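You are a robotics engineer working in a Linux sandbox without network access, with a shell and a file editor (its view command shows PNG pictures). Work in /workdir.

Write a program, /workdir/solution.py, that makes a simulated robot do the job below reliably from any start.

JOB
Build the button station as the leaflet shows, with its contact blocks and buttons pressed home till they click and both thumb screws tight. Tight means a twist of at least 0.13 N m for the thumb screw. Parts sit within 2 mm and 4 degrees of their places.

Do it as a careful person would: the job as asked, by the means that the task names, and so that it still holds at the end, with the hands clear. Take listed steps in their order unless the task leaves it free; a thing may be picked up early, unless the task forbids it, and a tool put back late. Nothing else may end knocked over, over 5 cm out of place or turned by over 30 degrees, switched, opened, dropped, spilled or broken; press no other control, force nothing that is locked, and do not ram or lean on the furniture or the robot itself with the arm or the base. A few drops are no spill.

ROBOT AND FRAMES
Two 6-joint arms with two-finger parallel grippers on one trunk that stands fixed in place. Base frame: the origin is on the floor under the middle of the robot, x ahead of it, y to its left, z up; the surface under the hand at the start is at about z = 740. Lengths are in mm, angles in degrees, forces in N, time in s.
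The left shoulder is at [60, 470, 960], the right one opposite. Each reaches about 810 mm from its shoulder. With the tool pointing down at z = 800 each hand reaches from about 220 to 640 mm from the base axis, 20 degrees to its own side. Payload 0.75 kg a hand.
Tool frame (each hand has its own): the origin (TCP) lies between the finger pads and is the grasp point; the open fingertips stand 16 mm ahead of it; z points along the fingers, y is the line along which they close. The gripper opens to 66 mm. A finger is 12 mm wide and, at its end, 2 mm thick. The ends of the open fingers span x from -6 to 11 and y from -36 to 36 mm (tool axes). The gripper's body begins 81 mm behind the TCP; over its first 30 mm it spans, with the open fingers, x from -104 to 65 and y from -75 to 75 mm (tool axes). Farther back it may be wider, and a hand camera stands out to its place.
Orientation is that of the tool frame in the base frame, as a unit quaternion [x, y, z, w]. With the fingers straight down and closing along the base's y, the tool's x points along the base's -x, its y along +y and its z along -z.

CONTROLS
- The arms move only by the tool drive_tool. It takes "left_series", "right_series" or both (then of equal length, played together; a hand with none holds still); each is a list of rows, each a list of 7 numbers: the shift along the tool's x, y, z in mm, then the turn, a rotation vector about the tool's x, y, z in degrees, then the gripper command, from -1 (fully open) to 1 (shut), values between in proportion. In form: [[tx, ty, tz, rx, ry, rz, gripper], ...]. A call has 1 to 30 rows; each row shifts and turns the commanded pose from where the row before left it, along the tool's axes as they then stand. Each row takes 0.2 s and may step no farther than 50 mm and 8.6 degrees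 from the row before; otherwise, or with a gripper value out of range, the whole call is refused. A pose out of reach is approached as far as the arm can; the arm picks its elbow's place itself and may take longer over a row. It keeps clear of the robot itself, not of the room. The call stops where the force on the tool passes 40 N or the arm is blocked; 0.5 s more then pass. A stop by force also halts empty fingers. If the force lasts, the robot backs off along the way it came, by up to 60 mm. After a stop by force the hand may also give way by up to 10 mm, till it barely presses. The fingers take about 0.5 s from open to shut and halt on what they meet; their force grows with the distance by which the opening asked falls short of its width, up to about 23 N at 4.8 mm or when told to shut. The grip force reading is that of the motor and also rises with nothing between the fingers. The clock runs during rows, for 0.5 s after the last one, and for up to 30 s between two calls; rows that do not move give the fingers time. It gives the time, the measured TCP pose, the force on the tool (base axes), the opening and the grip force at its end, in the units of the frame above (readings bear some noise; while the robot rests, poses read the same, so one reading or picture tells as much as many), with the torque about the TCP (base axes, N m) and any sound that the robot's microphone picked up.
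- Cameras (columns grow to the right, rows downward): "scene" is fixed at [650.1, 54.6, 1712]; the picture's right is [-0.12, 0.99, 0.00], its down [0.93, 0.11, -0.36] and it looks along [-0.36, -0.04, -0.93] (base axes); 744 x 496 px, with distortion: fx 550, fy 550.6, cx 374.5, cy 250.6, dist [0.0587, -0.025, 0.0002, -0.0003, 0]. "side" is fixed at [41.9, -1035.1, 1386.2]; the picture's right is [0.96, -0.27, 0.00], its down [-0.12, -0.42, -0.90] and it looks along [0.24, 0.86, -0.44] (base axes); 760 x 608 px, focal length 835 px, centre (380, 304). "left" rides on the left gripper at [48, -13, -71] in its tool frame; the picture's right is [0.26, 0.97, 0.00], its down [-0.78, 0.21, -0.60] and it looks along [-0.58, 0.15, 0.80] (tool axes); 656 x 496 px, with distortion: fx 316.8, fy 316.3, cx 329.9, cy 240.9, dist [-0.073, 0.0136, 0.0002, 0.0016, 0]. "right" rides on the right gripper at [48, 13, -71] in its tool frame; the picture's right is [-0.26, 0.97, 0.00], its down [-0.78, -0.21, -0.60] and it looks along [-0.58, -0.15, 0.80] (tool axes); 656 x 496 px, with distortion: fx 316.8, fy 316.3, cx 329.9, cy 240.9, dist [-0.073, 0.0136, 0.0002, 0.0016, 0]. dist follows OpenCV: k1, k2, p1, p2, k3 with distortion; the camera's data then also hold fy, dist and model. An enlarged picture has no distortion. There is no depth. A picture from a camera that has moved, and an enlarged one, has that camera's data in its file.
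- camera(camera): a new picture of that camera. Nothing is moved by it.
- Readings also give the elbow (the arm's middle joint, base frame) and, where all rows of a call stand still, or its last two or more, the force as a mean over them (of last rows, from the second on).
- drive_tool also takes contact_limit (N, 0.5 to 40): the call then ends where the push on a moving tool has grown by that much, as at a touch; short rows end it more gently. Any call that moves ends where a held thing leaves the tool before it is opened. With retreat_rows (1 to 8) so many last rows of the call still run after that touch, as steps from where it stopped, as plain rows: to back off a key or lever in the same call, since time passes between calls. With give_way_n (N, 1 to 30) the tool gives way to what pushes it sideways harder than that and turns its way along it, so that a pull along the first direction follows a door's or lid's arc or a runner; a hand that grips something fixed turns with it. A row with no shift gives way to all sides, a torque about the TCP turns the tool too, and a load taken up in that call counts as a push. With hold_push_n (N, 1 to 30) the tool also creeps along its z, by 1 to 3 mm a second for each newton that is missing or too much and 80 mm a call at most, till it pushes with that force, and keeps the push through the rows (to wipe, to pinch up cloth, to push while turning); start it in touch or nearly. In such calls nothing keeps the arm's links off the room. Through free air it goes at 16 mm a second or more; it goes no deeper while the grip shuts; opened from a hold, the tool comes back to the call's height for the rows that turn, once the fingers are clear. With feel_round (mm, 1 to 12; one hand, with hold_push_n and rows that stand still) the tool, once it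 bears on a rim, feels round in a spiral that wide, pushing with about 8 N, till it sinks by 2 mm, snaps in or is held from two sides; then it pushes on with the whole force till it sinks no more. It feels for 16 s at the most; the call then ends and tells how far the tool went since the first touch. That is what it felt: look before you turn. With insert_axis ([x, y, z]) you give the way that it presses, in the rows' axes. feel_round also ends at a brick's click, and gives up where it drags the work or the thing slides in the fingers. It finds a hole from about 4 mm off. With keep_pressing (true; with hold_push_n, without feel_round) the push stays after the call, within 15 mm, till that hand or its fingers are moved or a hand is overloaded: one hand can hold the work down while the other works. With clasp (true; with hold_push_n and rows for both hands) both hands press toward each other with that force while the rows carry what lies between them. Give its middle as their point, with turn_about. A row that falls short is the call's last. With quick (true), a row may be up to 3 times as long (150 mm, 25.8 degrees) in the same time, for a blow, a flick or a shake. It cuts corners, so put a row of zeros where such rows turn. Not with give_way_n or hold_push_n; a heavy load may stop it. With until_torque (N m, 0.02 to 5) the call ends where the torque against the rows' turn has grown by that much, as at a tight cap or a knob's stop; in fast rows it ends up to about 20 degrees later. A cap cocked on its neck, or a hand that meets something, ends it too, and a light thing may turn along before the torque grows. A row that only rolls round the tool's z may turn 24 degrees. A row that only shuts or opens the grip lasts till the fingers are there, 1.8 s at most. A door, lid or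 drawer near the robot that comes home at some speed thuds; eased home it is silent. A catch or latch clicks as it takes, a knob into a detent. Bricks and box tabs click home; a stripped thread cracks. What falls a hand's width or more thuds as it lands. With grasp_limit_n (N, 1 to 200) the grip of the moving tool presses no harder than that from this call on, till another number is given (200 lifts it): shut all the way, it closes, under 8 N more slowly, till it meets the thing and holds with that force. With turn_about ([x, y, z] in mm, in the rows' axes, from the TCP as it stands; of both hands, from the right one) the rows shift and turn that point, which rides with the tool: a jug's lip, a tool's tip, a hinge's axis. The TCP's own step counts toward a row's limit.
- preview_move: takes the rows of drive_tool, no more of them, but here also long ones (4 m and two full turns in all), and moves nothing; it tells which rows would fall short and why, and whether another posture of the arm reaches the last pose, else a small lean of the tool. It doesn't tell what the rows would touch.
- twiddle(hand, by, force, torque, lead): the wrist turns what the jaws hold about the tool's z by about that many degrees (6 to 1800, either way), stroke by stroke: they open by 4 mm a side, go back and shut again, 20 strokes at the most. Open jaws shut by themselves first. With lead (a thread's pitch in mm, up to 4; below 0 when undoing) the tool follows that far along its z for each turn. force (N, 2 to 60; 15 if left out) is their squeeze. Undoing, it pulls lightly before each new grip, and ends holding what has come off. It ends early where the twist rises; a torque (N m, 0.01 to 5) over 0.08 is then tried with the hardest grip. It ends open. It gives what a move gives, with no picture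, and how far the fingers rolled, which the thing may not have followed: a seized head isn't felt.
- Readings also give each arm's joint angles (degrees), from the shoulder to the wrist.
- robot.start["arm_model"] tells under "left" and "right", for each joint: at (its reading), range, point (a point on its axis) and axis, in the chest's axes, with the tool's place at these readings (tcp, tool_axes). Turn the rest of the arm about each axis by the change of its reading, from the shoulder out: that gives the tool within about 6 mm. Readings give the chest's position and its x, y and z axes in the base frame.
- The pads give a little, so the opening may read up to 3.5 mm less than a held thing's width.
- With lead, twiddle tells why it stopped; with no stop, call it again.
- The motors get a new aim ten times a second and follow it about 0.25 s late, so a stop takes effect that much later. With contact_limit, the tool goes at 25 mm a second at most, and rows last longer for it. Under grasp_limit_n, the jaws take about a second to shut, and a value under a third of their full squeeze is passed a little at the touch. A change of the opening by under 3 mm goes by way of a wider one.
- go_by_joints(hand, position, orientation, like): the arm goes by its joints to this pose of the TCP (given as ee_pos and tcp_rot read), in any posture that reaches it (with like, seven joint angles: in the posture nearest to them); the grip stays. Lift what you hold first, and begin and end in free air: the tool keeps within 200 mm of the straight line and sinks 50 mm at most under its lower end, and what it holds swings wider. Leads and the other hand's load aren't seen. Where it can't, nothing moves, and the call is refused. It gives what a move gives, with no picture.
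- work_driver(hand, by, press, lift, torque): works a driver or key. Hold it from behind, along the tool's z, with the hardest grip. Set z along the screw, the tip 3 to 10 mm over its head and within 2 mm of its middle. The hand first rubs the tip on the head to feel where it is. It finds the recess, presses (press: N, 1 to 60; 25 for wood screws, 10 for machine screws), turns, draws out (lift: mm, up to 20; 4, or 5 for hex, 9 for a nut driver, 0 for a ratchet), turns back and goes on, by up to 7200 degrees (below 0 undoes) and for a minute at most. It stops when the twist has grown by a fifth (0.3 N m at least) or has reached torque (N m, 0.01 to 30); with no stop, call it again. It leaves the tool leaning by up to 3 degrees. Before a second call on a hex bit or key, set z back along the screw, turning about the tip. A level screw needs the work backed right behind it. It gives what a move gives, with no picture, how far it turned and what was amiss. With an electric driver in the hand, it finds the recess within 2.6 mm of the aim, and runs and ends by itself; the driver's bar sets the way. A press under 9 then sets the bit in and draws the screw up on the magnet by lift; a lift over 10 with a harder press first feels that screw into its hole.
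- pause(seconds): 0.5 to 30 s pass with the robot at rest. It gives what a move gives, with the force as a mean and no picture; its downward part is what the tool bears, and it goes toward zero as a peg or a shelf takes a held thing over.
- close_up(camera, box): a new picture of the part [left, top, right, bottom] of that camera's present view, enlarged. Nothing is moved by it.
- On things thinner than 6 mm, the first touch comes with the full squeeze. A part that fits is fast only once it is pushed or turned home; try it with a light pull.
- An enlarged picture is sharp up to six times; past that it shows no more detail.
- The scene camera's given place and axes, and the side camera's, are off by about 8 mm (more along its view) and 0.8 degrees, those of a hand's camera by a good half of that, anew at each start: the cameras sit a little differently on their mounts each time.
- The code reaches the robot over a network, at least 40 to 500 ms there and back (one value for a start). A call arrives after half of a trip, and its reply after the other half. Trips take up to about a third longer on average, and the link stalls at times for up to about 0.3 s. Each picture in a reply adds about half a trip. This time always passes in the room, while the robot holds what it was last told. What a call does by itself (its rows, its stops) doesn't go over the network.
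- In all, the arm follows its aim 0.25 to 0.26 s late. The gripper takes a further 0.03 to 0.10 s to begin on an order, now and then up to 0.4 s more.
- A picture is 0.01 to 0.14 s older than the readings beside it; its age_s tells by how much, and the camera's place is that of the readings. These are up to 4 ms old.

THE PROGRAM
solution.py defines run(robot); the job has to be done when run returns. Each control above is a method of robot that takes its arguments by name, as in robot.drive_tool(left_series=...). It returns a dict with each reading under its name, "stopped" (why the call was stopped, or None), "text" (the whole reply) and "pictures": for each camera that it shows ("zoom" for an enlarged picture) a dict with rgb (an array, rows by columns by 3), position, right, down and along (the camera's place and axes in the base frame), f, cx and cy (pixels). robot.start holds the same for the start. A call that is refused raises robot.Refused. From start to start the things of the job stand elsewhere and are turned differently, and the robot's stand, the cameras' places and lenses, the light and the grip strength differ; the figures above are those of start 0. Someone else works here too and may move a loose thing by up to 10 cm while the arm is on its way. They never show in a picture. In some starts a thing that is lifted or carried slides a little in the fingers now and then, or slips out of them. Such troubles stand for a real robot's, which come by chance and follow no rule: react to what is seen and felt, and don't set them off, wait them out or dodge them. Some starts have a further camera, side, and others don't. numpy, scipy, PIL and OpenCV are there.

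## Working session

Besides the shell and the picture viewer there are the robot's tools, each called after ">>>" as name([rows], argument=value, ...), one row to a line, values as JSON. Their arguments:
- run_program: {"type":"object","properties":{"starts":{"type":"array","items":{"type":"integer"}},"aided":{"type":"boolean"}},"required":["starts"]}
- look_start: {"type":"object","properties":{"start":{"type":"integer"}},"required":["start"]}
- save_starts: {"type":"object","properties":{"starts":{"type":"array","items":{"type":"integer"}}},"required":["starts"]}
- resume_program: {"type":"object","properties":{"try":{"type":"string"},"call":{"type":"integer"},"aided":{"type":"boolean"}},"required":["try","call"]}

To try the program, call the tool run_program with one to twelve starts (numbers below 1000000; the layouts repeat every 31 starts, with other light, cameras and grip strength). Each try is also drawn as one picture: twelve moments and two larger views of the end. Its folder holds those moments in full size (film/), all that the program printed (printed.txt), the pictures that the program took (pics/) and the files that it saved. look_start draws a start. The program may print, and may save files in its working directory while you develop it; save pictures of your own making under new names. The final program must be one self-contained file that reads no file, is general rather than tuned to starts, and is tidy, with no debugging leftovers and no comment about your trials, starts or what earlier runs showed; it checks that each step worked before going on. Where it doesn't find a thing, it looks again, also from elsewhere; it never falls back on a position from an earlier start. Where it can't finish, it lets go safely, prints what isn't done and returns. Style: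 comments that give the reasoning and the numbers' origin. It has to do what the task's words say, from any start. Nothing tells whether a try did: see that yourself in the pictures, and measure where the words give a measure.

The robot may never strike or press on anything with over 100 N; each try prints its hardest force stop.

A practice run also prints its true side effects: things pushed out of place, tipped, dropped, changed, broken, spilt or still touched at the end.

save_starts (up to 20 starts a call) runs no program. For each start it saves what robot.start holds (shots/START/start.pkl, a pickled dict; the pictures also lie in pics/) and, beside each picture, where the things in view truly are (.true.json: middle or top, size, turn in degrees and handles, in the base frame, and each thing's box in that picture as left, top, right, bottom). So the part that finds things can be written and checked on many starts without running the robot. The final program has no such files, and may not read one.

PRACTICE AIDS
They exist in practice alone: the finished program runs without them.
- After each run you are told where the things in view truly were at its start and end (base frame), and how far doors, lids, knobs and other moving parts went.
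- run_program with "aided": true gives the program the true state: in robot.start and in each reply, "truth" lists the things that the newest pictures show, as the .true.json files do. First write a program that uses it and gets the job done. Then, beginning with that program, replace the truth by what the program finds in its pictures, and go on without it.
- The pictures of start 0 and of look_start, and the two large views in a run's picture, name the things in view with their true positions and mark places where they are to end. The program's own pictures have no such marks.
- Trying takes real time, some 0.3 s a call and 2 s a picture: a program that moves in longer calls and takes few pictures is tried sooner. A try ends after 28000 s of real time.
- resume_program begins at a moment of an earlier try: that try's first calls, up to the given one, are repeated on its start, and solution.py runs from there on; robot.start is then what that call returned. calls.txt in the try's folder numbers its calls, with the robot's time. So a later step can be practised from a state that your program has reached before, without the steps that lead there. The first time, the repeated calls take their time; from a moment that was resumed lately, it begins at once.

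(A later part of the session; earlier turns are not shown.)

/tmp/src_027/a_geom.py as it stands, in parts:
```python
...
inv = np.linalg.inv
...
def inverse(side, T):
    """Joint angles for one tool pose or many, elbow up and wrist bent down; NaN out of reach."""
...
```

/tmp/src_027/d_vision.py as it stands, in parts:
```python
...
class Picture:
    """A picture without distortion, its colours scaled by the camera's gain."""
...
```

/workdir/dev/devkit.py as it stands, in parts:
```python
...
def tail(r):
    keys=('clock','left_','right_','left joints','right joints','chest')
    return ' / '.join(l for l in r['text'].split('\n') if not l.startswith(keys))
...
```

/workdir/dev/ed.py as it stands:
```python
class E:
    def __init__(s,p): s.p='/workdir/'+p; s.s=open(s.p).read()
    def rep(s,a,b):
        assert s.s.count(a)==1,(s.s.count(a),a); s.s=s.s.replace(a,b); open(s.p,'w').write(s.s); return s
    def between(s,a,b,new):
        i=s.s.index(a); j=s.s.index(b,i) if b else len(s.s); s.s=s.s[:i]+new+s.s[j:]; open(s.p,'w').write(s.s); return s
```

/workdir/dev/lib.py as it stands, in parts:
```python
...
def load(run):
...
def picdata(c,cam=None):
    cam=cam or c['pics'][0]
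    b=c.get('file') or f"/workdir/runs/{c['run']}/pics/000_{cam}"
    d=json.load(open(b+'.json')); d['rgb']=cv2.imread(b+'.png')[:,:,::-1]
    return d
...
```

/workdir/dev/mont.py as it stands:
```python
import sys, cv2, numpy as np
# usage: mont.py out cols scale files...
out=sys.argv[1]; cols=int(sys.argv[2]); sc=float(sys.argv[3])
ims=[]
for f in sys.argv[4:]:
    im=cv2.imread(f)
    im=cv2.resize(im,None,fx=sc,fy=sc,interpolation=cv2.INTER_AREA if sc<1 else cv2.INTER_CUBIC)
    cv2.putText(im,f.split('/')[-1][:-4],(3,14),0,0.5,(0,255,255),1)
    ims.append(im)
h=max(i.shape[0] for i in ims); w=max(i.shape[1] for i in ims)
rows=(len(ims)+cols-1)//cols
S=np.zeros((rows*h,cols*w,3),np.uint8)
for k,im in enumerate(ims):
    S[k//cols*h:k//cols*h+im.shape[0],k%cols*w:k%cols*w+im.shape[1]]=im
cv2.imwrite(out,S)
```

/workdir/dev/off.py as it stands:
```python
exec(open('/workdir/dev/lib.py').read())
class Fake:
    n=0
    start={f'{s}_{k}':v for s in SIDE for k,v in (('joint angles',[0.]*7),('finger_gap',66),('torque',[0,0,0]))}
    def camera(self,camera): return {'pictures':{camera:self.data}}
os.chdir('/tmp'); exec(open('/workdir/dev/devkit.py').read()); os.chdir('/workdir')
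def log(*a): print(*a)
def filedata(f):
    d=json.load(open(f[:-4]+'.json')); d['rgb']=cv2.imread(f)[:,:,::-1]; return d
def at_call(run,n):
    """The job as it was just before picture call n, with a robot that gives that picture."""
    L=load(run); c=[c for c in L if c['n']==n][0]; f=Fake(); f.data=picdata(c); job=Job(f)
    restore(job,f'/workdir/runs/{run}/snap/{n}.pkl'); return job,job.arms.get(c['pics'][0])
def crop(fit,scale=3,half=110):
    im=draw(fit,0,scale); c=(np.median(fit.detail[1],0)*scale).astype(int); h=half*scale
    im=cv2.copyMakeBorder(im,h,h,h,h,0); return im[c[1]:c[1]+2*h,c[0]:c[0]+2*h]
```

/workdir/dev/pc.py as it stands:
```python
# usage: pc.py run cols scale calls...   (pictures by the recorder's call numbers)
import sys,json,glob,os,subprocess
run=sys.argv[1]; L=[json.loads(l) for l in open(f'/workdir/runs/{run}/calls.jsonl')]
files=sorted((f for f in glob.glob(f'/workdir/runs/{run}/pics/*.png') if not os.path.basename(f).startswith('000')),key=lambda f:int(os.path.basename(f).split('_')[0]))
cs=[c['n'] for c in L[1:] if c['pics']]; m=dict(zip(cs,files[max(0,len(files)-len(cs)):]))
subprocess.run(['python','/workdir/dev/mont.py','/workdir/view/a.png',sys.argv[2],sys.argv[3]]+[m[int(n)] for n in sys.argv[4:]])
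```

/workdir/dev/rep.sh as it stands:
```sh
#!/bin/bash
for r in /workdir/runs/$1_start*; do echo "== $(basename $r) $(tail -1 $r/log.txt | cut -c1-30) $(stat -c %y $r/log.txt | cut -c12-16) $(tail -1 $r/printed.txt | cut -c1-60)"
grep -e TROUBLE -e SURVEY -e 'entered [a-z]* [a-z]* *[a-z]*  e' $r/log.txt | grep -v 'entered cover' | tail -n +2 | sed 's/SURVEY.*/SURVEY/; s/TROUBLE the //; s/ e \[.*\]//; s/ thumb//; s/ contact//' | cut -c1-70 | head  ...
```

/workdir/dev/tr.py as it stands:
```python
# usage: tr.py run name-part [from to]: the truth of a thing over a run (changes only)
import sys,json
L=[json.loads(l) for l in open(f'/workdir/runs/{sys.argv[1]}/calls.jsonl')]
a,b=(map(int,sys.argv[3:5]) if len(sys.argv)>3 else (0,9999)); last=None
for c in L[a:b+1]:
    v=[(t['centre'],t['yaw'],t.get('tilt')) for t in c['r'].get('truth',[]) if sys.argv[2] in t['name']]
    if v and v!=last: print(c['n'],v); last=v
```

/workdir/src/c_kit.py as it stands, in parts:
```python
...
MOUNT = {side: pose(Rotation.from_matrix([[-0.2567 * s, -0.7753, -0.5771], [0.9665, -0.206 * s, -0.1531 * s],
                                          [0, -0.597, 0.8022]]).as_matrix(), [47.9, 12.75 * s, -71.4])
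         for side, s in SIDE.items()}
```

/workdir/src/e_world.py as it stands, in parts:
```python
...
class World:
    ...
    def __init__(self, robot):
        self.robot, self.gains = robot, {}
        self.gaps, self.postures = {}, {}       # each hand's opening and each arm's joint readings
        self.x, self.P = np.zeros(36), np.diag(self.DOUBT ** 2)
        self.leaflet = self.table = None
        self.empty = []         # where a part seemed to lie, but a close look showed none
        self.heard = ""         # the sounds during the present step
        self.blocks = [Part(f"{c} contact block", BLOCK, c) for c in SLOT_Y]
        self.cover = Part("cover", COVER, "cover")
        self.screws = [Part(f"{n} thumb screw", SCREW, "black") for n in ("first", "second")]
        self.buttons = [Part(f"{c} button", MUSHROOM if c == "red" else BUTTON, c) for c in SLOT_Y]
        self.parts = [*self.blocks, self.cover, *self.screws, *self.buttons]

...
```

>>> run_program(starts=[133,147,149,151,153,154,156,167,168,169,176,166], aided=true)

```text
start 133: the program crashed; ended at 0 s after 0 calls; force stops 0; side effects: none; picture: runs/030_start133/film.png
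truly, at the start (base frame, mm): station cover middle [549.0, -153.0, 767.0], turned 107.0 degrees; white contact block middle [404.0, 116.0, 764.0], turned 9.0 degrees; green contact block middle [355.0, 127.0, 764.0], turned 176.0 degrees; blue contact block middle [560.0, 164.0, 764.0], turned -123.0 degrees; red contact block middle [310.0, 229.0, 749.0], turned 166.0 degrees; white button middle [286.0, -16.0, 754.0], turned 74.0 degrees; green button middle [247.0, -317.0, 754.0], turned 155.0 degrees; blue button middle [457.0, -196.0, 763.0], turned -101.0 degrees; red button middle [334.0, -260.0, 767.0], turned 96.0 degrees; thumb screw middle [528.0, 14.0, 759.0], turned -124.0 degrees; thumb screw middle [462.0, -527.0, 747.0], turned -124.0 degrees; station base middle [395.0, -121.0, 760.0], turned -90.0 degrees; station kit board middle [455.0, -130.0, 767.0], turned -90.0 degrees
truly, at the end (base frame, mm): station cover middle [549.0, -153.0, 767.0], turned 107.0 degrees; white contact block middle [404.0, 116.0, 764.0], turned 9.0 degrees; green contact block middle [355.0, 127.0, 764.0], turned 176.0 degrees; blue contact block middle [560.0, 164.0, 764.0], turned -123.0 degrees; red contact block middle [310.0, 229.0, 749.0], turned 166.0 degrees; white button middle [286.0, -16.0, 754.0], turned 74.0 degrees; green button middle [247.0, -317.0, 754.0], turned 155.0 degrees; blue button middle [457.0, -196.0, 763.0], turned -101.0 degrees; red button middle [334.0, -260.0, 767.0], turned 96.0 degrees; thumb screw middle [528.0, 14.0, 759.0], turned -124.0 degrees; thumb screw middle [462.0, -527.0, 747.0], turned -124.0 degrees; station base middle [395.0, -121.0, 760.0], turned -90.0 degrees; station kit board middle [455.0, -130.0, 767.0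], turned -90.0 degrees
Traceback (most recent call last):
  File "solution.py", line 2325, in run
    _REC[0]=Recorder(robot); _run(_REC[0]); log('END cpu',round(_t.process_time()))
                             ~~~~^^^^^^^^^
  File "solution.py", line 2237, in run
    job.build()
    ~~~~~~~~~^^
  File "solution.py", line 2206, in build
    self.prepare()
    ~~~~~~~~~~~~^^
  File "solution.py", line 1672, in prepare
    self.use(None)
    ~~~~~~~~^^^^^^
  File "solution.py", line 1666, in use
    other.park()
    ~~~~~~~~~~^^
  File "solution.py", line 1591, in park
    self.travel(goal)
    ~~~~~~~~~~~^^^^^^
  File "solution.py", line 1560, in travel
    terrain, start, end = Terrain(self.world, self.part), self.q + self.offsets, inverse(self.side, goal)
                          ~~~~~~~^^^^^^^^^^^^^^^^^^^^^^^
  File "solution.py", line 1094, in __init__
    self.bare[np.abs(self.CORNER[1] + self.CELL * np.arange(800) - world.table[1]) > TABLE_SIDE + 120] = 900
                                                                   ~~~~~~~~~~~^^^
TypeError: 'NoneType' object is not subscriptable

start 147: the program crashed; ended at 2 s after 1 calls; force stops 0; side effects: none; picture: runs/030_start147/film.png
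truly, at the start (base frame, mm): station cover middle [546.0, 135.0, 767.0], turned 77.0 degrees; white contact block middle [430.0, 307.0, 764.0], turned 170.0 degrees; green contact block middle [300.0, 128.0, 760.0], turned -127.0 degrees; blue contact block middle [300.0, 304.0, 760.0], turned 126.0 degrees; red contact block middle [286.0, 224.0, 749.0], turned -10.0 degrees; white button middle [518.0, -126.0, 763.0], turned 66.0 degrees; green button middle [536.0, -180.0, 763.0], turned -65.0 degrees; blue button middle [295.0, -79.0, 754.0], turned -157.0 degrees; red button middle [326.0, -177.0, 767.0], turned -128.0 degrees; thumb screw middle [358.0, 334.0, 759.0], turned 110.0 degrees; thumb screw middle [403.0, -30.0, 759.0], turned -144.0 degrees; station base middle [395.0, 129.0, 760.0], turned -90.0 degrees; station kit board middle [455.0, 120.0, 767.0], turned -90.0 degrees; button station leaflet middle [761.0, 238.0, 873.0], turned -98.0 degrees
truly, at the end (base frame, mm): station cover middle [546.0, 135.0, 767.0], turned 77.0 degrees; white contact block middle [430.0, 307.0, 764.0], turned 170.0 degrees; green contact block middle [300.0, 128.0, 760.0], turned -127.0 degrees; blue contact block middle [300.0, 304.0, 760.0], turned 126.0 degrees; red contact block middle [286.0, 224.0, 749.0], turned -10.0 degrees; white button middle [518.0, -126.0, 763.0], turned 66.0 degrees; green button middle [536.0, -180.0, 763.0], turned -65.0 degrees; blue button middle [295.0, -79.0, 754.0], turned -157.0 degrees; red button middle [326.0, -177.0, 767.0], turned -128.0 degrees; thumb screw middle [358.0, 334.0, 759.0], turned 110.0 degrees; thumb screw middle [403.0, -30.0, 759.0], turned -144.0 degrees; station base middle [395.0, 129.0, 760.0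], turned -90.0 degrees; station kit board middle [455.0, 120.0, 767.0], turned -90.0 degrees
Traceback (most recent call last):
  File "solution.py", line 2325, in run
    _REC[0]=Recorder(robot); _run(_REC[0]); log('END cpu',round(_t.process_time()))
                             ~~~~^^^^^^^^^
  File "solution.py", line 2237, in run
    job.build()
    ~~~~~~~~~^^
  File "solution.py", line 2206, in build
    self.prepare()
    ~~~~~~~~~~~~^^
  File "solution.py", line 1672, in prepare
    self.use(None)
    ~~~~~~~~^^^^^^
  File "solution.py", line 1666, in use
    other.park()
    ~~~~~~~~~~^^
  File "solution.py", line 1591, in park
    self.travel(goal)
    ~~~~~~~~~~~^^^^^^
  File "solution.py", line 1560, in travel
    terrain, start, end = Terrain(self.world, self.part), self.q + self.offsets, inverse(self.side, goal)
                          ~~~~~~~^^^^^^^^^^^^^^^^^^^^^^^
  File "solution.py", line 1094, in __init__
    self.bare[np.abs(self.CORNER[1] + self.CELL * np.arange(800) - world.table[1]) > TABLE_SIDE + 120] = 900
                                                                   ~~~~~~~~~~~^^^
TypeError: 'NoneType' object is not subscriptable

start 149: the program crashed; ended at 3 s after 1 calls; force stops 0; side effects: none; picture: runs/030_start149/film.png
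truly, at the start (base frame, mm): station cover middle [480.0, -45.0, 767.0], turned 91.0 degrees; white contact block middle [472.0, 159.0, 764.0], turned 106.0 degrees; green contact block middle [438.0, 232.0, 764.0], turned 75.0 degrees; blue contact block middle [291.0, 185.0, 749.0], turned 55.0 degrees; red contact block middle [503.0, 230.0, 764.0], turned -149.0 degrees; white button middle [652.0, -326.0, 754.0], turned 47.0 degrees; green button middle [332.0, -23.0, 763.0], turned -139.0 degrees; blue button middle [515.0, -216.0, 763.0], turned 13.0 degrees; red button middle [496.0, -292.0, 767.0], turned 87.0 degrees; thumb screw middle [319.0, 41.0, 753.0], turned -41.0 degrees; thumb screw middle [536.0, -60.0, 759.0], turned 67.0 degrees; station base middle [395.0, -71.0, 760.0], turned -90.0 degrees; station kit board middle [455.0, -80.0, 767.0], turned -90.0 degrees
truly, at the end (base frame, mm): station cover middle [480.0, -45.0, 767.0], turned 91.0 degrees; white contact block middle [472.0, 159.0, 764.0], turned 106.0 degrees; green contact block middle [438.0, 232.0, 764.0], turned 75.0 degrees; blue contact block middle [291.0, 185.0, 749.0], turned 55.0 degrees; red contact block middle [503.0, 230.0, 764.0], turned -149.0 degrees; white button middle [652.0, -326.0, 754.0], turned 47.0 degrees; green button middle [332.0, -23.0, 763.0], turned -139.0 degrees; blue button middle [515.0, -216.0, 763.0], turned 13.0 degrees; red button middle [496.0, -292.0, 767.0], turned 87.0 degrees; thumb screw middle [319.0, 41.0, 753.0], turned -41.0 degrees; thumb screw middle [536.0, -60.0, 759.0], turned 67.0 degrees; station base middle [395.0, -71.0, 760.0], turned -90.0 degrees; station kit board middle [455.0, -80.0, 767.0], turned -90.0 degrees
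Traceback (most recent call last):
  File "solution.py", line 2325, in run
    _REC[0]=Recorder(robot); _run(_REC[0]); log('END cpu',round(_t.process_time()))
                             ~~~~^^^^^^^^^
  File "solution.py", line 2237, in run
    job.build()
    ~~~~~~~~~^^
  File "solution.py", line 2206, in build
    self.prepare()
    ~~~~~~~~~~~~^^
  File "solution.py", line 1672, in prepare
    self.use(None)
    ~~~~~~~~^^^^^^
  File "solution.py", line 1666, in use
    other.park()
    ~~~~~~~~~~^^
  File "solution.py", line 1591, in park
    self.travel(goal)
    ~~~~~~~~~~~^^^^^^
  File "solution.py", line 1560, in travel
    terrain, start, end = Terrain(self.world, self.part), self.q + self.offsets, inverse(self.side, goal)
                          ~~~~~~~^^^^^^^^^^^^^^^^^^^^^^^
  File "solution.py", line 1094, in __init__
    self.bare[np.abs(self.CORNER[1] + self.CELL * np.arange(800) - world.table[1]) > TABLE_SIDE + 120] = 900
                                                                   ~~~~~~~~~~~^^^
TypeError: 'NoneType' object is not subscriptable

start 151: the program ran to its end; ended at 984 s after 660 calls; force stops 0; side effects: none; picture: runs/030_start151/film.png
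truly, at the start (base frame, mm): station cover middle [530.0, 120.0, 767.0], turned -90.0 degrees; white contact block middle [316.0, 453.0, 761.0], turned 38.0 degrees; green contact block middle [425.0, 301.0, 764.0], turned -19.0 degrees; blue contact block middle [438.0, 414.0, 764.0], turned -178.0 degrees; red contact block middle [618.0, 146.0, 755.0], turned 175.0 degrees; white button middle [476.0, -35.0, 763.0], turned 170.0 degrees; green button middle [285.0, -20.0, 754.0], turned -70.0 degrees; blue button middle [498.0, -258.0, 754.0], turned -121.0 degrees; red button middle [328.0, -146.0, 767.0], turned -174.0 degrees; thumb screw middle [316.0, 294.0, 759.0], turned 79.0 degrees; thumb screw middle [397.0, -38.0, 759.0], turned 98.0 degrees; station base middle [395.0, 129.0, 760.0], turned -90.0 degrees; station kit board middle [455.0, 120.0, 767.0], turned -90.0 degrees; button station leaflet middle [761.0, 81.0, 873.0], turned -84.0 degrees
truly, at the end (base frame, mm): station cover middle [395.0, 120.0, 783.0], turned -90.0 degrees; white contact block middle [395.0, 183.0, 768.0], turned -90.0 degrees; green contact block middle [395.0, 141.0, 768.0], turned -90.0 degrees; blue contact block middle [395.0, 99.0, 768.0], turned 90.0 degrees; red contact block middle [395.0, 57.0, 768.0], turned 90.0 degrees; white button middle [395.0, 183.0, 801.0], turned 160.0 degrees; green button middle [395.0, 141.0, 801.0], turned -139.0 degrees; blue button middle [395.0, 99.0, 801.0], turned 21.0 degrees; red button middle [395.0, 57.0, 805.0], turned -48.0 degrees; thumb screw middle [395.0, 221.0, 788.0], turned 47.0 degrees; thumb screw middle [395.0, 19.0, 788.0], turned 154.0 degrees
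The button station is built.

start 153: the program ran to its end; ended at 1033 s after 618 calls; force stops 0; side effects: none; picture: runs/030_start153/film.png
truly, at the start (base frame, mm): station cover middle [558.0, 5.0, 767.0], turned -80.0 degrees; white contact block middle [510.0, 352.0, 761.0], turned -6.0 degrees; green contact block middle [422.0, 265.0, 764.0], turned -13.0 degrees; blue contact block middle [585.0, 196.0, 764.0], turned 119.0 degrees; red contact block middle [469.0, 190.0, 764.0], turned -84.0 degrees; white button middle [258.0, -276.0, 754.0], turned 164.0 degrees; green button middle [332.0, -367.0, 754.0], turned -77.0 degrees; blue button middle [451.0, 56.0, 763.0], turned 0.0 degrees; red button middle [444.0, -332.0, 758.0], turned 108.0 degrees; thumb screw middle [265.0, -51.0, 769.0], turned 61.0 degrees; thumb screw middle [451.0, -223.0, 759.0], turned -70.0 degrees; station base middle [395.0, 29.0, 760.0], turned -90.0 degrees; station kit board middle [455.0, 20.0, 767.0], turned -90.0 degrees; button station leaflet middle [753.0, -14.0, 873.0], turned -85.0 degrees
truly, at the end (base frame, mm): station cover middle [394.0, 20.0, 783.0], turned -90.0 degrees; white contact block middle [394.0, 83.0, 768.0], turned -90.0 degrees; green contact block middle [394.0, 41.0, 768.0], turned -91.0 degrees; blue contact block middle [393.0, -1.0, 768.0], turned 90.0 degrees; red contact block middle [393.0, -43.0, 768.0], turned -90.0 degrees; white button middle [394.0, 83.0, 801.0], turned 139.0 degrees; green button middle [394.0, 41.0, 801.0], turned 110.0 degrees; blue button middle [394.0, -1.0, 801.0], turned -123.0 degrees; red button middle [393.0, -43.0, 805.0], turned 39.0 degrees; thumb screw middle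 [394.0, 121.0, 788.0], turned 107.0 degrees; thumb screw middle [393.0, -81.0, 788.0], turned 65.0 degrees
The button station is built.

start 154: the program ran to its end; ended at 1161 s after 789 calls; force stops 0; side effects: none; picture: runs/030_start154/film.png
truly, at the start (base frame, mm): station cover middle [494.0, 126.0, 767.0], turned 82.0 degrees; white contact block middle [399.0, 342.0, 764.0], turned 92.0 degrees; green contact block middle [302.0, 141.0, 761.0], turned 62.0 degrees; blue contact block middle [438.0, 434.0, 764.0], turned -62.0 degrees; red contact block middle [585.0, 147.0, 764.0], turned 12.0 degrees; white button middle [453.0, -177.0, 763.0], turned 88.0 degrees; green button middle [582.0, 44.0, 763.0], turned -47.0 degrees; blue button middle [320.0, 92.0, 763.0], turned 7.0 degrees; red button middle [431.0, -236.0, 758.0], turned 94.0 degrees; thumb screw middle [492.0, 417.0, 759.0], turned -101.0 degrees; thumb screw middle [567.0, -163.0, 759.0], turned 178.0 degrees; station base middle [395.0, 129.0, 760.0], turned -90.0 degrees; station kit board middle [455.0, 120.0, 767.0], turned -90.0 degrees
truly, at the end (base frame, mm): station cover middle [396.0, 120.0, 783.0], turned -90.0 degrees; white contact block middle [395.0, 183.0, 768.0], turned 90.0 degrees; green contact block middle [395.0, 141.0, 768.0], turned 89.0 degrees; blue contact block middle [395.0, 99.0, 768.0], turned -90.0 degrees; red contact block middle [395.0, 57.0, 768.0], turned 90.0 degrees; white button middle [396.0, 183.0, 801.0], turned -73.0 degrees; green button middle [396.0, 141.0, 801.0], turned 159.0 degrees; blue button middle [395.0, 99.0, 801.0], turned -106.0 degrees; red button middle [395.0, 57.0, 805.0], turned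 -117.0 degrees; thumb screw middle [396.0, 221.0, 788.0], turned 39.0 degrees; thumb screw middle [395.0, 19.0, 788.0], turned 22.0 degrees
The button station is built.

start 156: the program ran to its end; ended at 2413 s after 1232 calls; force stops 0; side effects: none; picture: runs/030_start156/film.png
truly, at the start (base frame, mm): station cover middle [585.0, 8.0, 767.0], turned -112.0 degrees; white contact block middle [405.0, 276.0, 764.0], turned 12.0 degrees; green contact block middle [517.0, 239.0, 764.0], turned -159.0 degrees; blue contact block middle [382.0, 165.0, 764.0], turned 177.0 degrees; red contact block middle [389.0, -28.0, 764.0], turned -169.0 degrees; white button middle [563.0, -249.0, 763.0], turned -164.0 degrees; green button middle [400.0, -155.0, 763.0], turned -151.0 degrees; blue button middle [303.0, -281.0, 754.0], turned -77.0 degrees; red button middle [490.0, -264.0, 767.0], turned 56.0 degrees; thumb screw middle [630.0, 171.0, 759.0], turned -38.0 degrees; thumb screw middle [612.0, -205.0, 759.0], turned -175.0 degrees; station base middle [445.0, 29.0, 760.0], turned -90.0 degrees; station kit board middle [505.0, 20.0, 767.0], turned -90.0 degrees
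truly, at the end (base frame, mm): station cover middle [446.0, 19.0, 783.0], turned -91.0 degrees; white contact block middle [447.0, 82.0, 768.0], turned -90.0 degrees; green contact block middle [446.0, 40.0, 768.0], turned 90.0 degrees; blue contact block middle [446.0, -2.0, 768.0], turned 90.0 degrees; red contact block middle [446.0, -44.0, 768.0], turned 90.0 degrees; white button middle [447.0, 82.0, 801.0], turned -154.0 degrees; green button middle [446.0, 40.0, 801.0], turned 74.0 degrees; blue button middle [446.0, -2.0, 801.0], turned -126.0 degrees; red button middle [446.0, -44.0, 805.0], turned 93.0 degrees; thumb screw middle [447.0, 120.0, 788.0], turned 51.0 degrees; thumb screw middle [446.0, -82.0, 788.0], turned 15.0 degrees
Given up: too much went wrong.
Not done: blue button.

start 167: the program crashed; ended at 0 s after 0 calls; force stops 0; side effects: none; picture: runs/030_start167/film.png
truly, at the start (base frame, mm): station cover middle [500.0, 18.0, 767.0], turned -100.0 degrees; white contact block middle [317.0, 37.0, 764.0], turned -109.0 degrees; green contact block middle [610.0, 74.0, 760.0], turned 87.0 degrees; blue contact block middle [504.0, 248.0, 764.0], turned -80.0 degrees; red contact block middle [417.0, 266.0, 764.0], turned -105.0 degrees; white button middle [384.0, -184.0, 763.0], turned 70.0 degrees; green button middle [251.0, -102.0, 754.0], turned 98.0 degrees; blue button middle [587.0, -242.0, 763.0], turned 19.0 degrees; red button middle [467.0, -400.0, 756.0], turned 10.0 degrees; thumb screw middle [653.0, -184.0, 750.0], turned -158.0 degrees; thumb screw middle [533.0, -233.0, 759.0], turned -166.0 degrees; station base middle [395.0, 29.0, 760.0], turned -90.0 degrees; station kit board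 middle [455.0, 20.0, 767.0], turned -90.0 degrees
truly, at the end (base frame, mm): station cover middle [500.0, 18.0, 767.0], turned -100.0 degrees; white contact block middle [317.0, 37.0, 764.0], turned -109.0 degrees; green contact block middle [610.0, 74.0, 760.0], turned 87.0 degrees; blue contact block middle [504.0, 248.0, 764.0], turned -80.0 degrees; red contact block middle [417.0, 266.0, 764.0], turned -105.0 degrees; white button middle [384.0, -184.0, 763.0], turned 70.0 degrees; green button middle [251.0, -102.0, 754.0], turned 98.0 degrees; blue button middle [587.0, -242.0, 763.0], turned 19.0 degrees; red button middle [467.0, -400.0, 756.0], turned 10.0 degrees; thumb screw middle [653.0, -184.0, 750.0], turned -158.0 degrees; thumb screw middle [533.0, -233.0, 759.0], turned -166.0 degrees; station base middle [395.0, 29.0, 760.0], turned -90.0 degrees; station kit board middle [455.0, 20.0, 767.0], turned -90.0 degrees
Traceback (most recent call last):
  File "solution.py", line 2325, in run
    _REC[0]=Recorder(robot); _run(_REC[0]); log('END cpu',round(_t.process_time()))
                             ~~~~^^^^^^^^^
  File "solution.py", line 2237, in run
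    job.build()
    ~~~~~~~~~^^
  File "solution.py", line 2206, in build
    self.prepare()
    ~~~~~~~~~~~~^^
  File "solution.py", line 1672, in prepare
    self.use(None)
    ~~~~~~~~^^^^^^
  File "solution.py", line 1666, in use
    other.park()
    ~~~~~~~~~~^^
  File "solution.py", line 1591, in park
    self.travel(goal)
    ~~~~~~~~~~~^^^^^^
  File "solution.py", line 1560, in travel
    terrain, start, end = Terrain(self.world, self.part), self.q + self.offsets, inverse(self.side, goal)
                          ~~~~~~~^^^^^^^^^^^^^^^^^^^^^^^
  File "solution.py", line 1094, in __init__
    self.bare[np.abs(self.CORNER[1] + self.CELL * np.arange(800) - world.table[1]) > TABLE_SIDE + 120] = 900
                                                                   ~~~~~~~~~~~^^^
TypeError: 'NoneType' object is not subscriptable

start 168: the program ran to its end; ended at 1253 s after 726 calls; force stops 0; side effects: none; picture: runs/030_start168/film.png
truly, at the start (base frame, mm): station cover middle [557.0, 58.0, 767.0], turned -74.0 degrees; white contact block middle [667.0, 72.0, 749.0], turned 40.0 degrees; green contact block middle [334.0, -3.0, 749.0], turned 161.0 degrees; blue contact block middle [422.0, 367.0, 764.0], turned -115.0 degrees; red contact block middle [385.0, 300.0, 764.0], turned 87.0 degrees; white button middle [580.0, -157.0, 763.0], turned -158.0 degrees; green button middle [375.0, 102.0, 763.0], turned 90.0 degrees; blue button middle [384.0, -129.0, 763.0], turned -167.0 degrees; red button middle [386.0, -227.0, 767.0], turned 170.0 degrees; thumb screw middle [631.0, 209.0, 759.0], turned -76.0 degrees; thumb screw middle [388.0, 58.0, 759.0], turned 153.0 degrees; station base middle [445.0, 79.0, 760.0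], turned -90.0 degrees; station kit board middle [505.0, 70.0, 767.0], turned -90.0 degrees
truly, at the end (base frame, mm): station cover middle [444.0, 72.0, 783.0], turned -90.0 degrees; white contact block middle [443.0, 135.0, 768.0], turned -91.0 degrees; green contact block middle [443.0, 93.0, 768.0], turned 90.0 degrees; blue contact block middle [443.0, 51.0, 768.0], turned 90.0 degrees; red contact block middle [443.0, 9.0, 768.0], turned -90.0 degrees; white button middle [444.0, 135.0, 801.0], turned 38.0 degrees; green button middle [444.0, 93.0, 801.0], turned 172.0 degrees; blue button middle [444.0, 51.0, 801.0], turned 12.0 degrees; red button middle [444.0, 9.0, 805.0], turned 48.0 degrees; thumb screw middle [443.0, 173.0, 788.0], turned -77.0 degrees; thumb screw middle [443.0, -29.0, 788.0], turned 58.0 degrees
The button station is built.

start 169: the program ran to its end; ended at 951 s after 565 calls; force stops 0; side effects: none; picture: runs/030_start169/film.png
truly, at the start (base frame, mm): station cover middle [510.0, -3.0, 767.0], turned 88.0 degrees; white contact block middle [336.0, -20.0, 764.0], turned -26.0 degrees; green contact block middle [445.0, 325.0, 764.0], turned 121.0 degrees; blue contact block middle [513.0, 237.0, 764.0], turned 161.0 degrees; red contact block middle [349.0, 269.0, 764.0], turned 83.0 degrees; white button middle [591.0, -208.0, 763.0], turned 18.0 degrees; green button middle [320.0, -273.0, 763.0], turned 64.0 degrees; blue button middle [256.0, -146.0, 754.0], turned 45.0 degrees; red button middle [525.0, -249.0, 767.0], turned 101.0 degrees; thumb screw middle [418.0, 384.0, 747.0], turned -76.0 degrees; thumb screw middle [308.0, -361.0, 750.0], turned 104.0 degrees; station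 base middle [395.0, 29.0, 760.0], turned -90.0 degrees; station kit board middle [455.0, 20.0, 767.0], turned -90.0 degrees
truly, at the end (base frame, mm): station cover middle [394.0, 20.0, 783.0], turned -90.0 degrees; white contact block middle [394.0, 83.0, 768.0], turned -90.0 degrees; green contact block middle [394.0, 41.0, 768.0], turned 90.0 degrees; blue contact block middle [394.0, -1.0, 768.0], turned -90.0 degrees; red contact block middle [394.0, -43.0, 768.0], turned -90.0 degrees; white button middle [394.0, 83.0, 801.0], turned 29.0 degrees; green button middle [394.0, 41.0, 801.0], turned -147.0 degrees; blue button middle [394.0, -1.0, 801.0], turned 138.0 degrees; red button middle [394.0, -43.0, 805.0], turned 55.0 degrees; thumb screw middle [394.0, 121.0, 788.0], turned 136.0 degrees; thumb screw middle [394.0, -81.0, 788.0], turned 105.0 degrees
The button station is built.

start 176: the program crashed; ended at 3 s after 1 calls; force stops 0; side effects: none; picture: runs/030_start176/film.png
truly, at the start (base frame, mm): station cover middle [530.0, 70.0, 767.0], turned -90.0 degrees; white contact block middle [286.0, 234.0, 755.0], turned 107.0 degrees; green contact block middle [566.0, 355.0, 764.0], turned -114.0 degrees; blue contact block middle [467.0, 92.0, 764.0], turned 173.0 degrees; red contact block middle [535.0, 295.0, 764.0], turned 151.0 degrees; white button middle [526.0, -89.0, 763.0], turned 53.0 degrees; green button middle [334.0, -214.0, 763.0], turned -19.0 degrees; blue button middle [319.0, -96.0, 763.0], turned 92.0 degrees; red button middle [500.0, -214.0, 767.0], turned -117.0 degrees; thumb screw middle [455.0, 336.0, 759.0], turned -148.0 degrees; thumb screw middle [586.0, -20.0, 759.0],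 turned 2.0 degrees; station base middle [395.0, 79.0, 760.0], turned -90.0 degrees; station kit board middle [455.0, 70.0, 767.0], turned -90.0 degrees
truly, at the end (base frame, mm): station cover middle [530.0, 70.0, 767.0], turned -90.0 degrees; white contact block middle [286.0, 234.0, 755.0], turned 107.0 degrees; green contact block middle [566.0, 355.0, 764.0], turned -114.0 degrees; blue contact block middle [467.0, 92.0, 764.0], turned 173.0 degrees; red contact block middle [535.0, 295.0, 764.0], turned 151.0 degrees; white button middle [526.0, -89.0, 763.0], turned 53.0 degrees; green button middle [334.0, -214.0, 763.0], turned -19.0 degrees; blue button middle [319.0, -96.0, 763.0], turned 92.0 degrees; red button middle [500.0, -214.0, 767.0], turned -117.0 degrees; thumb screw middle [455.0, 336.0, 759.0], turned -148.0 degrees; thumb screw middle [586.0, -20.0, 759.0], turned 2.0 degrees; station base middle [395.0, 79.0, 760.0], turned -90.0 degrees; station kit board middle [455.0, 70.0, 767.0], turned -90.0 degrees
Traceback (most recent call last):
  File "solution.py", line 2325, in run
    _REC[0]=Recorder(robot); _run(_REC[0]); log('END cpu',round(_t.process_time()))
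                             ~~~~^^^^^^^^^
  File "solution.py", line 2237, in run
    job.build()
    ~~~~~~~~~^^
  File "solution.py", line 2206, in build
    self.prepare()
    ~~~~~~~~~~~~^^
  File "solution.py", line 1672, in prepare
    self.use(None)
    ~~~~~~~~^^^^^^
  File "solution.py", line 1666, in use
    other.park()
    ~~~~~~~~~~^^
  File "solution.py", line 1591, in park
    self.travel(goal)
    ~~~~~~~~~~~^^^^^^
  File "solution.py", line 1560, in travel
    terrain, start, end = Terrain(self.world, self.part), self.q + self.offsets, inverse(self.side, goal)
                          ~~~~~~~^^^^^^^^^^^^^^^^^^^^^^^
  File "solution.py", line 1094, in __init__
    self.bare[np.abs(self.CORNER[1] + self.CELL * np.arange(800) - world.table[1]) > TABLE_SIDE + 120] = 900
                                                                   ~~~~~~~~~~~^^^
TypeError: 'NoneType' object is not subscriptable

start 166: the program crashed; ended at 2528 s after 1300 calls; force stops 0; side effects: none; picture: runs/030_start166/film.png
truly, at the start (base frame, mm): station cover middle [530.0, -80.0, 767.0], turned -90.0 degrees; white contact block middle [388.0, 142.0, 764.0], turned 98.0 degrees; green contact block middle [553.0, 134.0, 764.0], turned -112.0 degrees; blue contact block middle [629.0, 76.0, 749.0], turned 43.0 degrees; red contact block middle [332.0, 193.0, 764.0], turned 135.0 degrees; white button middle [309.0, -422.0, 754.0], turned 11.0 degrees; green button middle [500.0, -389.0, 763.0], turned -24.0 degrees; blue button middle [589.0, -285.0, 763.0], turned 82.0 degrees; red button middle [437.0, -513.0, 756.0], turned -49.0 degrees; thumb screw middle [290.0, 74.0, 769.0], turned -82.0 degrees; thumb screw middle [573.0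, -340.0, 759.0], turned -1.0 degrees; station base middle [395.0, -71.0, 760.0], turned -90.0 degrees; station kit board middle [455.0, -80.0, 767.0], turned -90.0 degrees
truly, at the end (base frame, mm): station cover middle [394.0, -80.0, 783.0], turned -90.0 degrees; white contact block middle [394.0, -17.0, 768.0], turned -90.0 degrees; green contact block middle [394.0, -59.0, 768.0], turned -90.0 degrees; blue contact block middle [394.0, -101.0, 768.0], turned 90.0 degrees; red contact block middle [394.0, -143.0, 768.0], turned 90.0 degrees; white button middle [394.0, -17.0, 801.0], turned 79.0 degrees; green button middle [394.0, -59.0, 801.0], turned -151.0 degrees; blue button middle [394.0, -101.0, 801.0], turned -92.0 degrees; red button middle [400.0, -145.0, 812.0], turned 62.0 degrees; thumb screw middle [394.0, 21.0, 788.0], turned -74.0 degrees; thumb screw middle [394.0, -181.0, 788.0], turned 58.0 degrees; station base middle [394.0, -71.0, 760.0], turned -90.0 degrees; station kit board middle [454.0, -79.0, 767.0], turned -90.0 degrees
Traceback (most recent call last):
  File "solution.py", line 2325, in run
    _REC[0]=Recorder(robot); _run(_REC[0]); log('END cpu',round(_t.process_time()))
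                             ~~~~^^^^^^^^^
  File "solution.py", line 2237, in run
    job.build()
    ~~~~~~~~~^^
  File "solution.py", line 2212, in build
    self.advance([p for p in parts if not p.done])
    ~~~~~~~~~~~~^^^^^^^^^^^^^^^^^^^^^^^^^^^^^^^^^^
  File "solution.py", line 2148, in advance
    self.search()
    ~~~~~~~~~~~^^
  File "solution.py", line 1756, in search
    share_out(world, [arm.look()], missing)
                      ~~~~~~~~^^
  File "solution.py", line 1597, in look
    picture = world.shoot(self.side)
  File "solution.py", line 2320, in _shoot2
    return _shoot(self,camera,box)
  File "solution.py", line 698, in shoot
    reply = (self.robot.camera(camera=camera) if box is None
             ~~~~~~~~~~~~~~~~~^^^^^^^^^^^^^^^
  File "solution.py", line 2258, in call
    if self.n>1300: raise SystemError('development cap')
                    ^^^^^^^^^^^^^^^^^^^^^^^^^^^^^^^^^^^^
SystemError: development cap
```

```bash
cd /workdir; export OMP_NUM_THREADS=1; cat > /tmp/e.py <<'E'
exec(open('/workdir/dev/ed.py').read())
e=E('src/e_world.py')
e.rep('''        self.leaflet = self.table = None
''','''        self.leaflet = None
        self.table = np.zeros(2)    # where the board first lay, from which the table's edges are reckoned
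''')
E
python /tmp/e.py; bash dev/rep.sh 030 2>/dev/null | cut -c1-250 | head -40; n=$(grep -m1 'entered blue button' runs/030_start156/log.txt | sed 's/\[\([0-9]*\)\].*/\1/'); awk -F'[][]' -v n=$n '$2>=n && $2<=n+130' runs/030_start156/log.txt | grep -v 'learn.*True\| aim ' | cut -c1-170 | head -30
```

```text
== 030_start133  03:39 TypeError: 'NoneType' object is not subscriptable

== 030_start147  03:38 TypeError: 'NoneType' object is not subscriptable

== 030_start149  03:38 TypeError: 'NoneType' object is not subscriptable

== 030_start151 [660] END cpu 173 04:02 The button station is built.
[614] entered white button  z 3.7;[615] white button has missed its place ;
== 030_start153 [618] END cpu 203 04:02 The button station is built.
[38] SURVEY;[53] jaws did not close on the green block as they should ;[120] white block has slid in the jaws ;[188] first screw has missed its hole ;[552] white button has slid in the jaws ;
== 030_start154 [789] END cpu 138 04:06 The button station is built.

== 030_start156 [1232] END cpu 545 04:30 Not done: blue button.
[37] SURVEY;[115] red block is not where it was ;[129] SURVEY;[220] second screw has missed its hole ;[394] first screw has missed its hole ;[412] first screw has missed its hole ;[726] entered blue button  z 12.4;[727] blue button has missed its pla
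== 030_start166 [1299] SURVEY [('red button',  04:33 SystemError: development cap
[549] entered red button  z 1.0;[555] red button is not where it was put ;[569] SURVEY;[573] red button is not where it was ;[587] SURVEY;[619] entered blue button  z 2.5;[643] SURVEY;[647] red button is not where it was ;[661] SURVEY;[678] TROUBLE a
== 030_start167  03:39 TypeError: 'NoneType' object is not subscriptable

== 030_start168 [726] END cpu 301 04:09 The button station is built.
[553] entered blue button  z 3.1;[628] left arm cannot reach where it has to go ;[663] white button is not where it was ;[677] SURVEY;[681] white button is not where it was ;[695] SURVEY;
== 030_start169 [565] END cpu 141 04:02 The button station is built.
[522] entered white button  z 1.0;
== 030_start176  03:40 TypeError: 'NoneType' object is not subscriptable

[726] entered blue button  e [ 2.  -2.8  0.2  1.4 -0.9 -0.1] z 12.4
[727] learn right  0.6964991129062422 sup 0.70 n 439 chi 5.5 moved [-0.6  0.5 -0.  -0.  -0.  -0. ] board [503.9  15.4  -0.3  -0.2   0.2  -0.1] 0.2s
[727] TROUBLE the blue button has missed its place 
[731] MOVE blue button  held right final 5.5 w 28.0 tilt 6 4 at [426.   5. 869.]  cpu 265
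[733] learn right  0.7168657325808369 sup 0.72 n 409 chi 1.6 moved [-0.2 -0.3  0.3  0.   0.   0. ] board [503.9  15.4  -0.3  -0.1   0.2  -0.1] 0.2s
[735] learn right  0.6992133138604733 sup 0.70 n 419 chi 0.9 moved [ 0.2 -0.1 -0.   0.   0.   0. ] board [503.9  15.4  -0.3  -0.1   0.2  -0.1] 0.2s
[737] learn right  0.6930387584330057 sup 0.69 n 440 chi 0.5 moved [-0.2 -0.   0.2 -0.   0.   0. ] board [503.9  15.4  -0.3  -0.1   0.2  -0.1] 0.2s
[739] learn right  0.6930806229278113 sup 0.69 n 435 chi 1.0 moved [ 0.  -0.2  0.2  0.   0.   0. ] board [503.8  15.4  -0.3  -0.1   0.2  -0.1] 0.3s
[740] entered blue button snap e [ 0.7 -0.7 -1.2  0.6 -0.   0.1] z -1.0
[745] learn right  0.6157697440518239 sup 0.62 n 506 chi 11.8 moved [-0.2  0.4 -0.3 -0.2 -0.1 -0. ] board [505.1  17.2  -0.1  -0.8   0.   -0. ] 0.4s
[745] measure blue button [ 0.8 -0.7  0.4 -0.9 -2.4 -0.8] sup 0.80 z 38.4
[746] TROUBLE the right arm cannot reach where it has to go 
[752] learn right  0.0 sup 0.04 n 521 chi 2.3 moved [ 0. -0.  0. -0. -0.  0.] board [505.1  17.2  -0.1  -0.8   0.   -0. ] 0.3s
[752] learn right  0.0 sup 0.59 n 501 chi 405.2 moved [ 0. -0.  0. -0. -0.  0.] board [505.1  17.2  -0.1  -0.8   0.   -0. ] 0.9s
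[752] measure blue button [ 0.2 -1.8  0.1 -0.1  0.  -0.7] sup 0.03 z 38.1
[752] TROUBLE the blue button is not where it was put 
[758] learn scene  0.7232432129741325 sup 0.72 n 552 chi 8.2 moved [ 0.2 -0.5  0.  -0.  -0.  -0. ] board [505.3  16.3  -0.4  -0.6   0.1   0. ] 0.5s
[766] SURVEY [('blue button', ([445, -3, 818], 0))]
[766] MOVE blue button   right final 1.2 w 28.8 tilt 10 10 at [443.  -8. 831.]  cpu 280
[768] learn right  0.7310946792470051 sup 0.73 n 552 chi 17.6 moved [ 0.4 -0.9 -0.6  0.1  0.   0. ] board [505.3  16.2  -0.4  -0.9  -0.   -0.1] 0.3s
[768] found blue button [('blue', 92, 0.37, 0), ('blue', 88, 0.36, 0)] [ 0.8  0.5 -0. ]
[768] MOVE blue button checked  right final 1.2 w 28.8 tilt 10 10 at [444.  -8. 831.]  cpu 281
[772] take off [-1.2 -1.8 -0.7 -0.2 -0.4 -0.2]
[773] take off [-1.9 -0.1  4.2 -0.8 -0.2 -0.1]
[774] TROUBLE the jaws did not close on the blue button as they should 
[778] MOVE blue button   right final 1.2 w 28.8 tilt 10 10 at [446.  -2. 832.]  cpu 282
[780] learn right  0.5628541850312204 sup 0.56 n 604 chi 7.2 moved [ 0.3 -0.   0.5 -0.  -0.  -0.2] board [505.3  16.2  -0.4  -0.9  -0.1  -0.1] 0.4s
[780] found blue button [] None
[782] learn right  0.0 sup 0.02 n 606 chi 1.3 moved [ 0.  0.  0. -0. -0.  0.] board [505.3  16.2  -0.4  -0.9  -0.1  -0.1] 0.4s
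[782] learn right  0.0 sup 0.57 n 603 chi 490.3 moved [ 0.  0.  0. -0. -0.  0.] board [505.3  16.2  -0.4  -0.9  -0.1  -0.1] 1.4s
```

```bash
cd /workdir; n=$(grep -m1 'MOVE red button' runs/030_start166/log.txt | sed 's/\[\([0-9]*\)\].*/\1/'); awk -F'[][]' -v n=$n '$2>=n' runs/030_start166/log.txt | grep -v 'learn.*True\| aim ' | cut -c1-170 | head -40; python dev/tr.py 030_start166 'red button' $n 1300 | tail -12
```

```text
[537] learn right  0.6327679915015206 sup 0.63 n 608 chi 0.5 moved [ 0. -0. -0. -0. -0. -0.] board [456.1 -74.5   0.3   0.2  -0.2   0.2] 0.3s
[537] measure white button [-0.6 -0.2  0.1 -0.1  1.   0.9] sup 0.69 z 38.1
[537] MOVE red button   right final 7.4 w 35.6 tilt 51 20 at [ 436. -494.  769.]  cpu 201
[539] learn right  0.0 sup 0.00 n 0 chi 0.0 moved [-0. -0.  0. -0. -0. -0.] board [456.1 -74.5   0.3   0.2  -0.2   0.2] 0.0s
[539] learn right  0.0 sup 0.00 n 0 chi 0.0 moved [-0. -0.  0. -0. -0. -0.] board [456.1 -74.5   0.3   0.2  -0.2   0.2] 0.1s
[539] found red button [('red', 246, 0.6, 71), ('red', 244, 0.61, 71), ('red', 240, 0.58, 71)] [-1.  -2.3  0.3]
[539] MOVE red button checked  right final 7.7 w 35.6 tilt 51 20 at [ 438. -496.  769.]  cpu 202
[543] take off [-0.   0.4 -0.6 -1.   0.8  0.4]
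[546] learn right  0.6706805552545866 sup 0.67 n 344 chi 3.5 moved [ 0.1  0.3  0.1 -0.   0.  -0. ] board [455.9 -74.6   0.3   0.2  -0.2   0.2] 0.3s
[548] learn right  0.6081674369800191 sup 0.61 n 348 chi 1.0 moved [ 0.2 -0.  -0.   0.   0.  -0.1] board [455.9 -74.6   0.2   0.2  -0.2   0.2] 0.3s
[549] entered red button  e [-0.4 -1.7  0.1 -0.1  0.7 -0.2] z 1.0
[550] learn right  0.575517235217972 sup 0.58 n 287 chi 3.1 moved [ 0.   0.1  0.2  0.1  0.  -0. ] board [455.9 -74.7   0.2   0.2  -0.1   0.2] 0.3s
[555] learn right  0.6154022109519633 sup 0.62 n 452 chi 1.3 moved [-0.1 -0.1  0.1 -0.  -0.   0. ] board [455.7 -74.1   0.2  -0.   -0.    0.3] 0.3s
[555] measure red button [ 1.5 -3.7  6.6 -0.1  0.2  1.3] sup 0.08 z 44.6
[555] TROUBLE the red button is not where it was put 
[561] learn scene  0.6824649665829658 sup 0.68 n 614 chi 8.1 moved [ 0.1  0.6  0.3  0.  -0.   0. ] board [454.8 -74.7   0.3   0.    0.    0.3] 0.5s
[569] SURVEY [('red button', ([402, -139, 822], 0)), ('blue button', ([591, -279, 767], 0))]
[569] MOVE red button   right final 0.0 w 35.6 tilt 0 0 at [ 403. -136.  839.]  cpu 213
[571] learn right  0.6091894477923602 sup 0.61 n 587 chi 3.8 moved [ 0.1 -0.4 -0.3  0.  -0.   0. ] board [454.9 -74.6   0.3  -0.    0.1   0.2] 0.4s
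[571] found red button [] None
[573] learn right  0.6291635882869149 sup 0.63 n 593 chi 1.1 moved [ 0.1  0.  -0.3  0.  -0.   0. ] board [455.  -74.6   0.3  -0.1   0.1   0.2] 0.4s
[573] found red button [] None
[573] TROUBLE the red button is not where it was 
[579] learn scene  0.6848497359967569 sup 0.68 n 613 chi 0.5 moved [ 0.2  0.2  0.1  0.  -0.   0. ] board [454.9 -74.7   0.3  -0.1   0.1   0.2] 0.5s
[587] SURVEY [('red button', None), ('blue button', ([591, -279, 767], 0))]
[589] learn left  0.6116174433014314 sup 0.61 n 662 chi 9.0 moved [ 0.  -0.9  0.5  0.   0.1 -0.1] board [454.9 -74.8   0.3   0.    0.    0.2] 0.2s
[592] learn right  0.6436072030104765 sup 0.64 n 676 chi 5.6 moved [-0.3 -0.   0.4  0.   0.   0.1] board [454.7 -74.8   0.2   0.1   0.1   0.2] 0.3s
[594] learn right  0.5529685084648722 sup 0.55 n 273 chi 4.7 moved [-0.3 -0.2 -0.4  0.1 -0.   0. ] board [454.9 -74.8   0.3   0.2   0.    0.2] 0.3s
[597] learn left  0.5906182182861229 sup 0.59 n 435 chi 4.1 moved [ 0.2  0.5  0.3 -0.1  0.  -0. ] board [454.8 -74.7   0.3   0.2   0.    0.2] 0.3s
[599] learn left  0.5214127586727351 sup 0.52 n 259 chi 5.7 moved [-0.7  0.2 -0.4 -0.1 -0.1 -0.1] board [454.6 -74.6   0.3   0.2   0.    0.2] 0.2s
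[602] learn right  0.7282794088303264 sup 0.73 n 216 chi 5.0 moved [ 0.1  0.4  0.3 -0.1 -0.  -0. ] board [454.6 -74.6   0.3   0.2   0.    0.2] 0.2s
[604] learn right  0.6924734943767836 sup 0.69 n 200 chi 2.7 moved [ 0.5 -0.4 -0.1  0.   0.1 -0. ] board [454.6 -74.6   0.3   0.2   0.    0.2] 0.2s
[604] MOVE blue button   right final 0.2 w 28.8 tilt 0 0 at [ 588. -281.  780.]  cpu 241
[606] learn right  0.5249134459621309 sup 0.52 n 374 chi 8.5 moved [-1.4 -0.1 -0.2  0.1  0.1  0. ] board [454.5 -74.7   0.3   0.2   0.    0.2] 0.2s
[606] found blue button [('blue', 162, 0.41, 0), ('blue', 161, 0.4, 0)] [-1.7  0.7 -0. ]
[606] MOVE blue button checked  right final 0.1 w 28.8 tilt 0 0 at [ 587. -280.  780.]  cpu 243
[610] take off [-2.9  1.5  3.  -0.  -1.4  0.5]
[611] take off [-0.6 -0.8  3.   0.4 -0.9 -0. ]
[614] learn right  0.5674855393441345 sup 0.57 n 510 chi 4.7 moved [-0.5  0.  -0.1  0.   0.1  0.1] board [454.5 -74.7   0.3   0.1   0.    0.2] 0.3s
[616] learn right  0.5178955212814437 sup 0.52 n 484 chi 1.9 moved [-0.3  0.1 -0.   0.   0.   0. ] board [454.5 -74.6   0.3   0.1   0.    0.2] 0.4s
537 [([437.0, -513.0, 756.0], -49.0, 71)]
546 [([388.0, -142.0, 842.0], 64.0, 11)]
548 [([392.0, -142.0, 828.0], 64.0, 10)]
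550 [([400.0, -144.0, 811.0], 62.0, 29)]
555 [([399.0, -145.0, 812.0], 61.0, 26)]
616 [([400.0, -145.0, 812.0], 61.0, 26)]
620 [([400.0, -145.0, 812.0], 62.0, 30)]
```

```bash
cd /workdir; export OMP_NUM_THREADS=1; python - <<'E'
exec(open('/workdir/dev/off.py').read())
L=load('030_start156')
for c in L[740:754]+L[778:783]:
    r=c['r']
    print(c['n'],c['call'],np.round(r['right_joint angles']) if 'right_joint angles' in r else (inverse('right',Picture(picdata(c)).told@inv(MOUNT['right'])).round(),picdata(c).get('age_s')), (tail(r) if 'text' in r and 'clock' in r else '')[:150])
print(pickle.load(open('/workdir/runs/030_start156/snap/752.pkl','rb'))['x'][24:30])
E
python dev/pc.py 030_start166 3 0.66 546 548 550 555 571 573
```

```text
740 drive_tool [ 49.  58.   0.  41.   6.  75. 153.] heard: snap
741 drive_tool [ 49.  58.   0.  41.   6.  75. 153.] 
742 drive_tool [ 49.  58.   0.  41.   6.  76. 153.] 
743 drive_tool [ 49.  56.   0.  37.   5.  82. 153.] 
744 drive_tool [49. 61.  0. 24.  5. 90.  0.] 
745 camera (array([49., 62., 22.,  5., 91., -0.]), 0.037) 
746 drive_tool [49. 62.  0. 23.  5. 91.  0.] 
747 drive_tool [49. 62.  0. 22.  4. 92.  0.] 
748 drive_tool [49. 62.  0. 21.  4. 92.  0.] 
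749 drive_tool [49. 63.  0. 21.  4. 92.  0.] 
750 go_by_joints [49. 63.  0. 20.  4. 93.  0.] 
751 drive_tool [49. 60.  0. 28.  5. 87. -0.] 
752 camera (array([49., 61., 28.,  5., 87., -0.]), 0.037) 
753 drive_tool [49. 60.  0. 28.  5. 87. -0.] 
778 go_by_joints [ 48.  50.   0.  46.   8.  74. 152.] 
779 drive_tool [50. 48.  0. 50.  3. 72.  5.] 
780 camera (array([50., 48., 50.,  3., 72.,  5.]), 0.025) 
781 drive_tool [49. 59.  0. 25.  5. 90.  5.] 
782 camera (array([49., 60., 24.,  5., 91.,  5.]), 0.019) 
[ 1.46  0.29 -0.06 -4.77  0.76  1.87]
```

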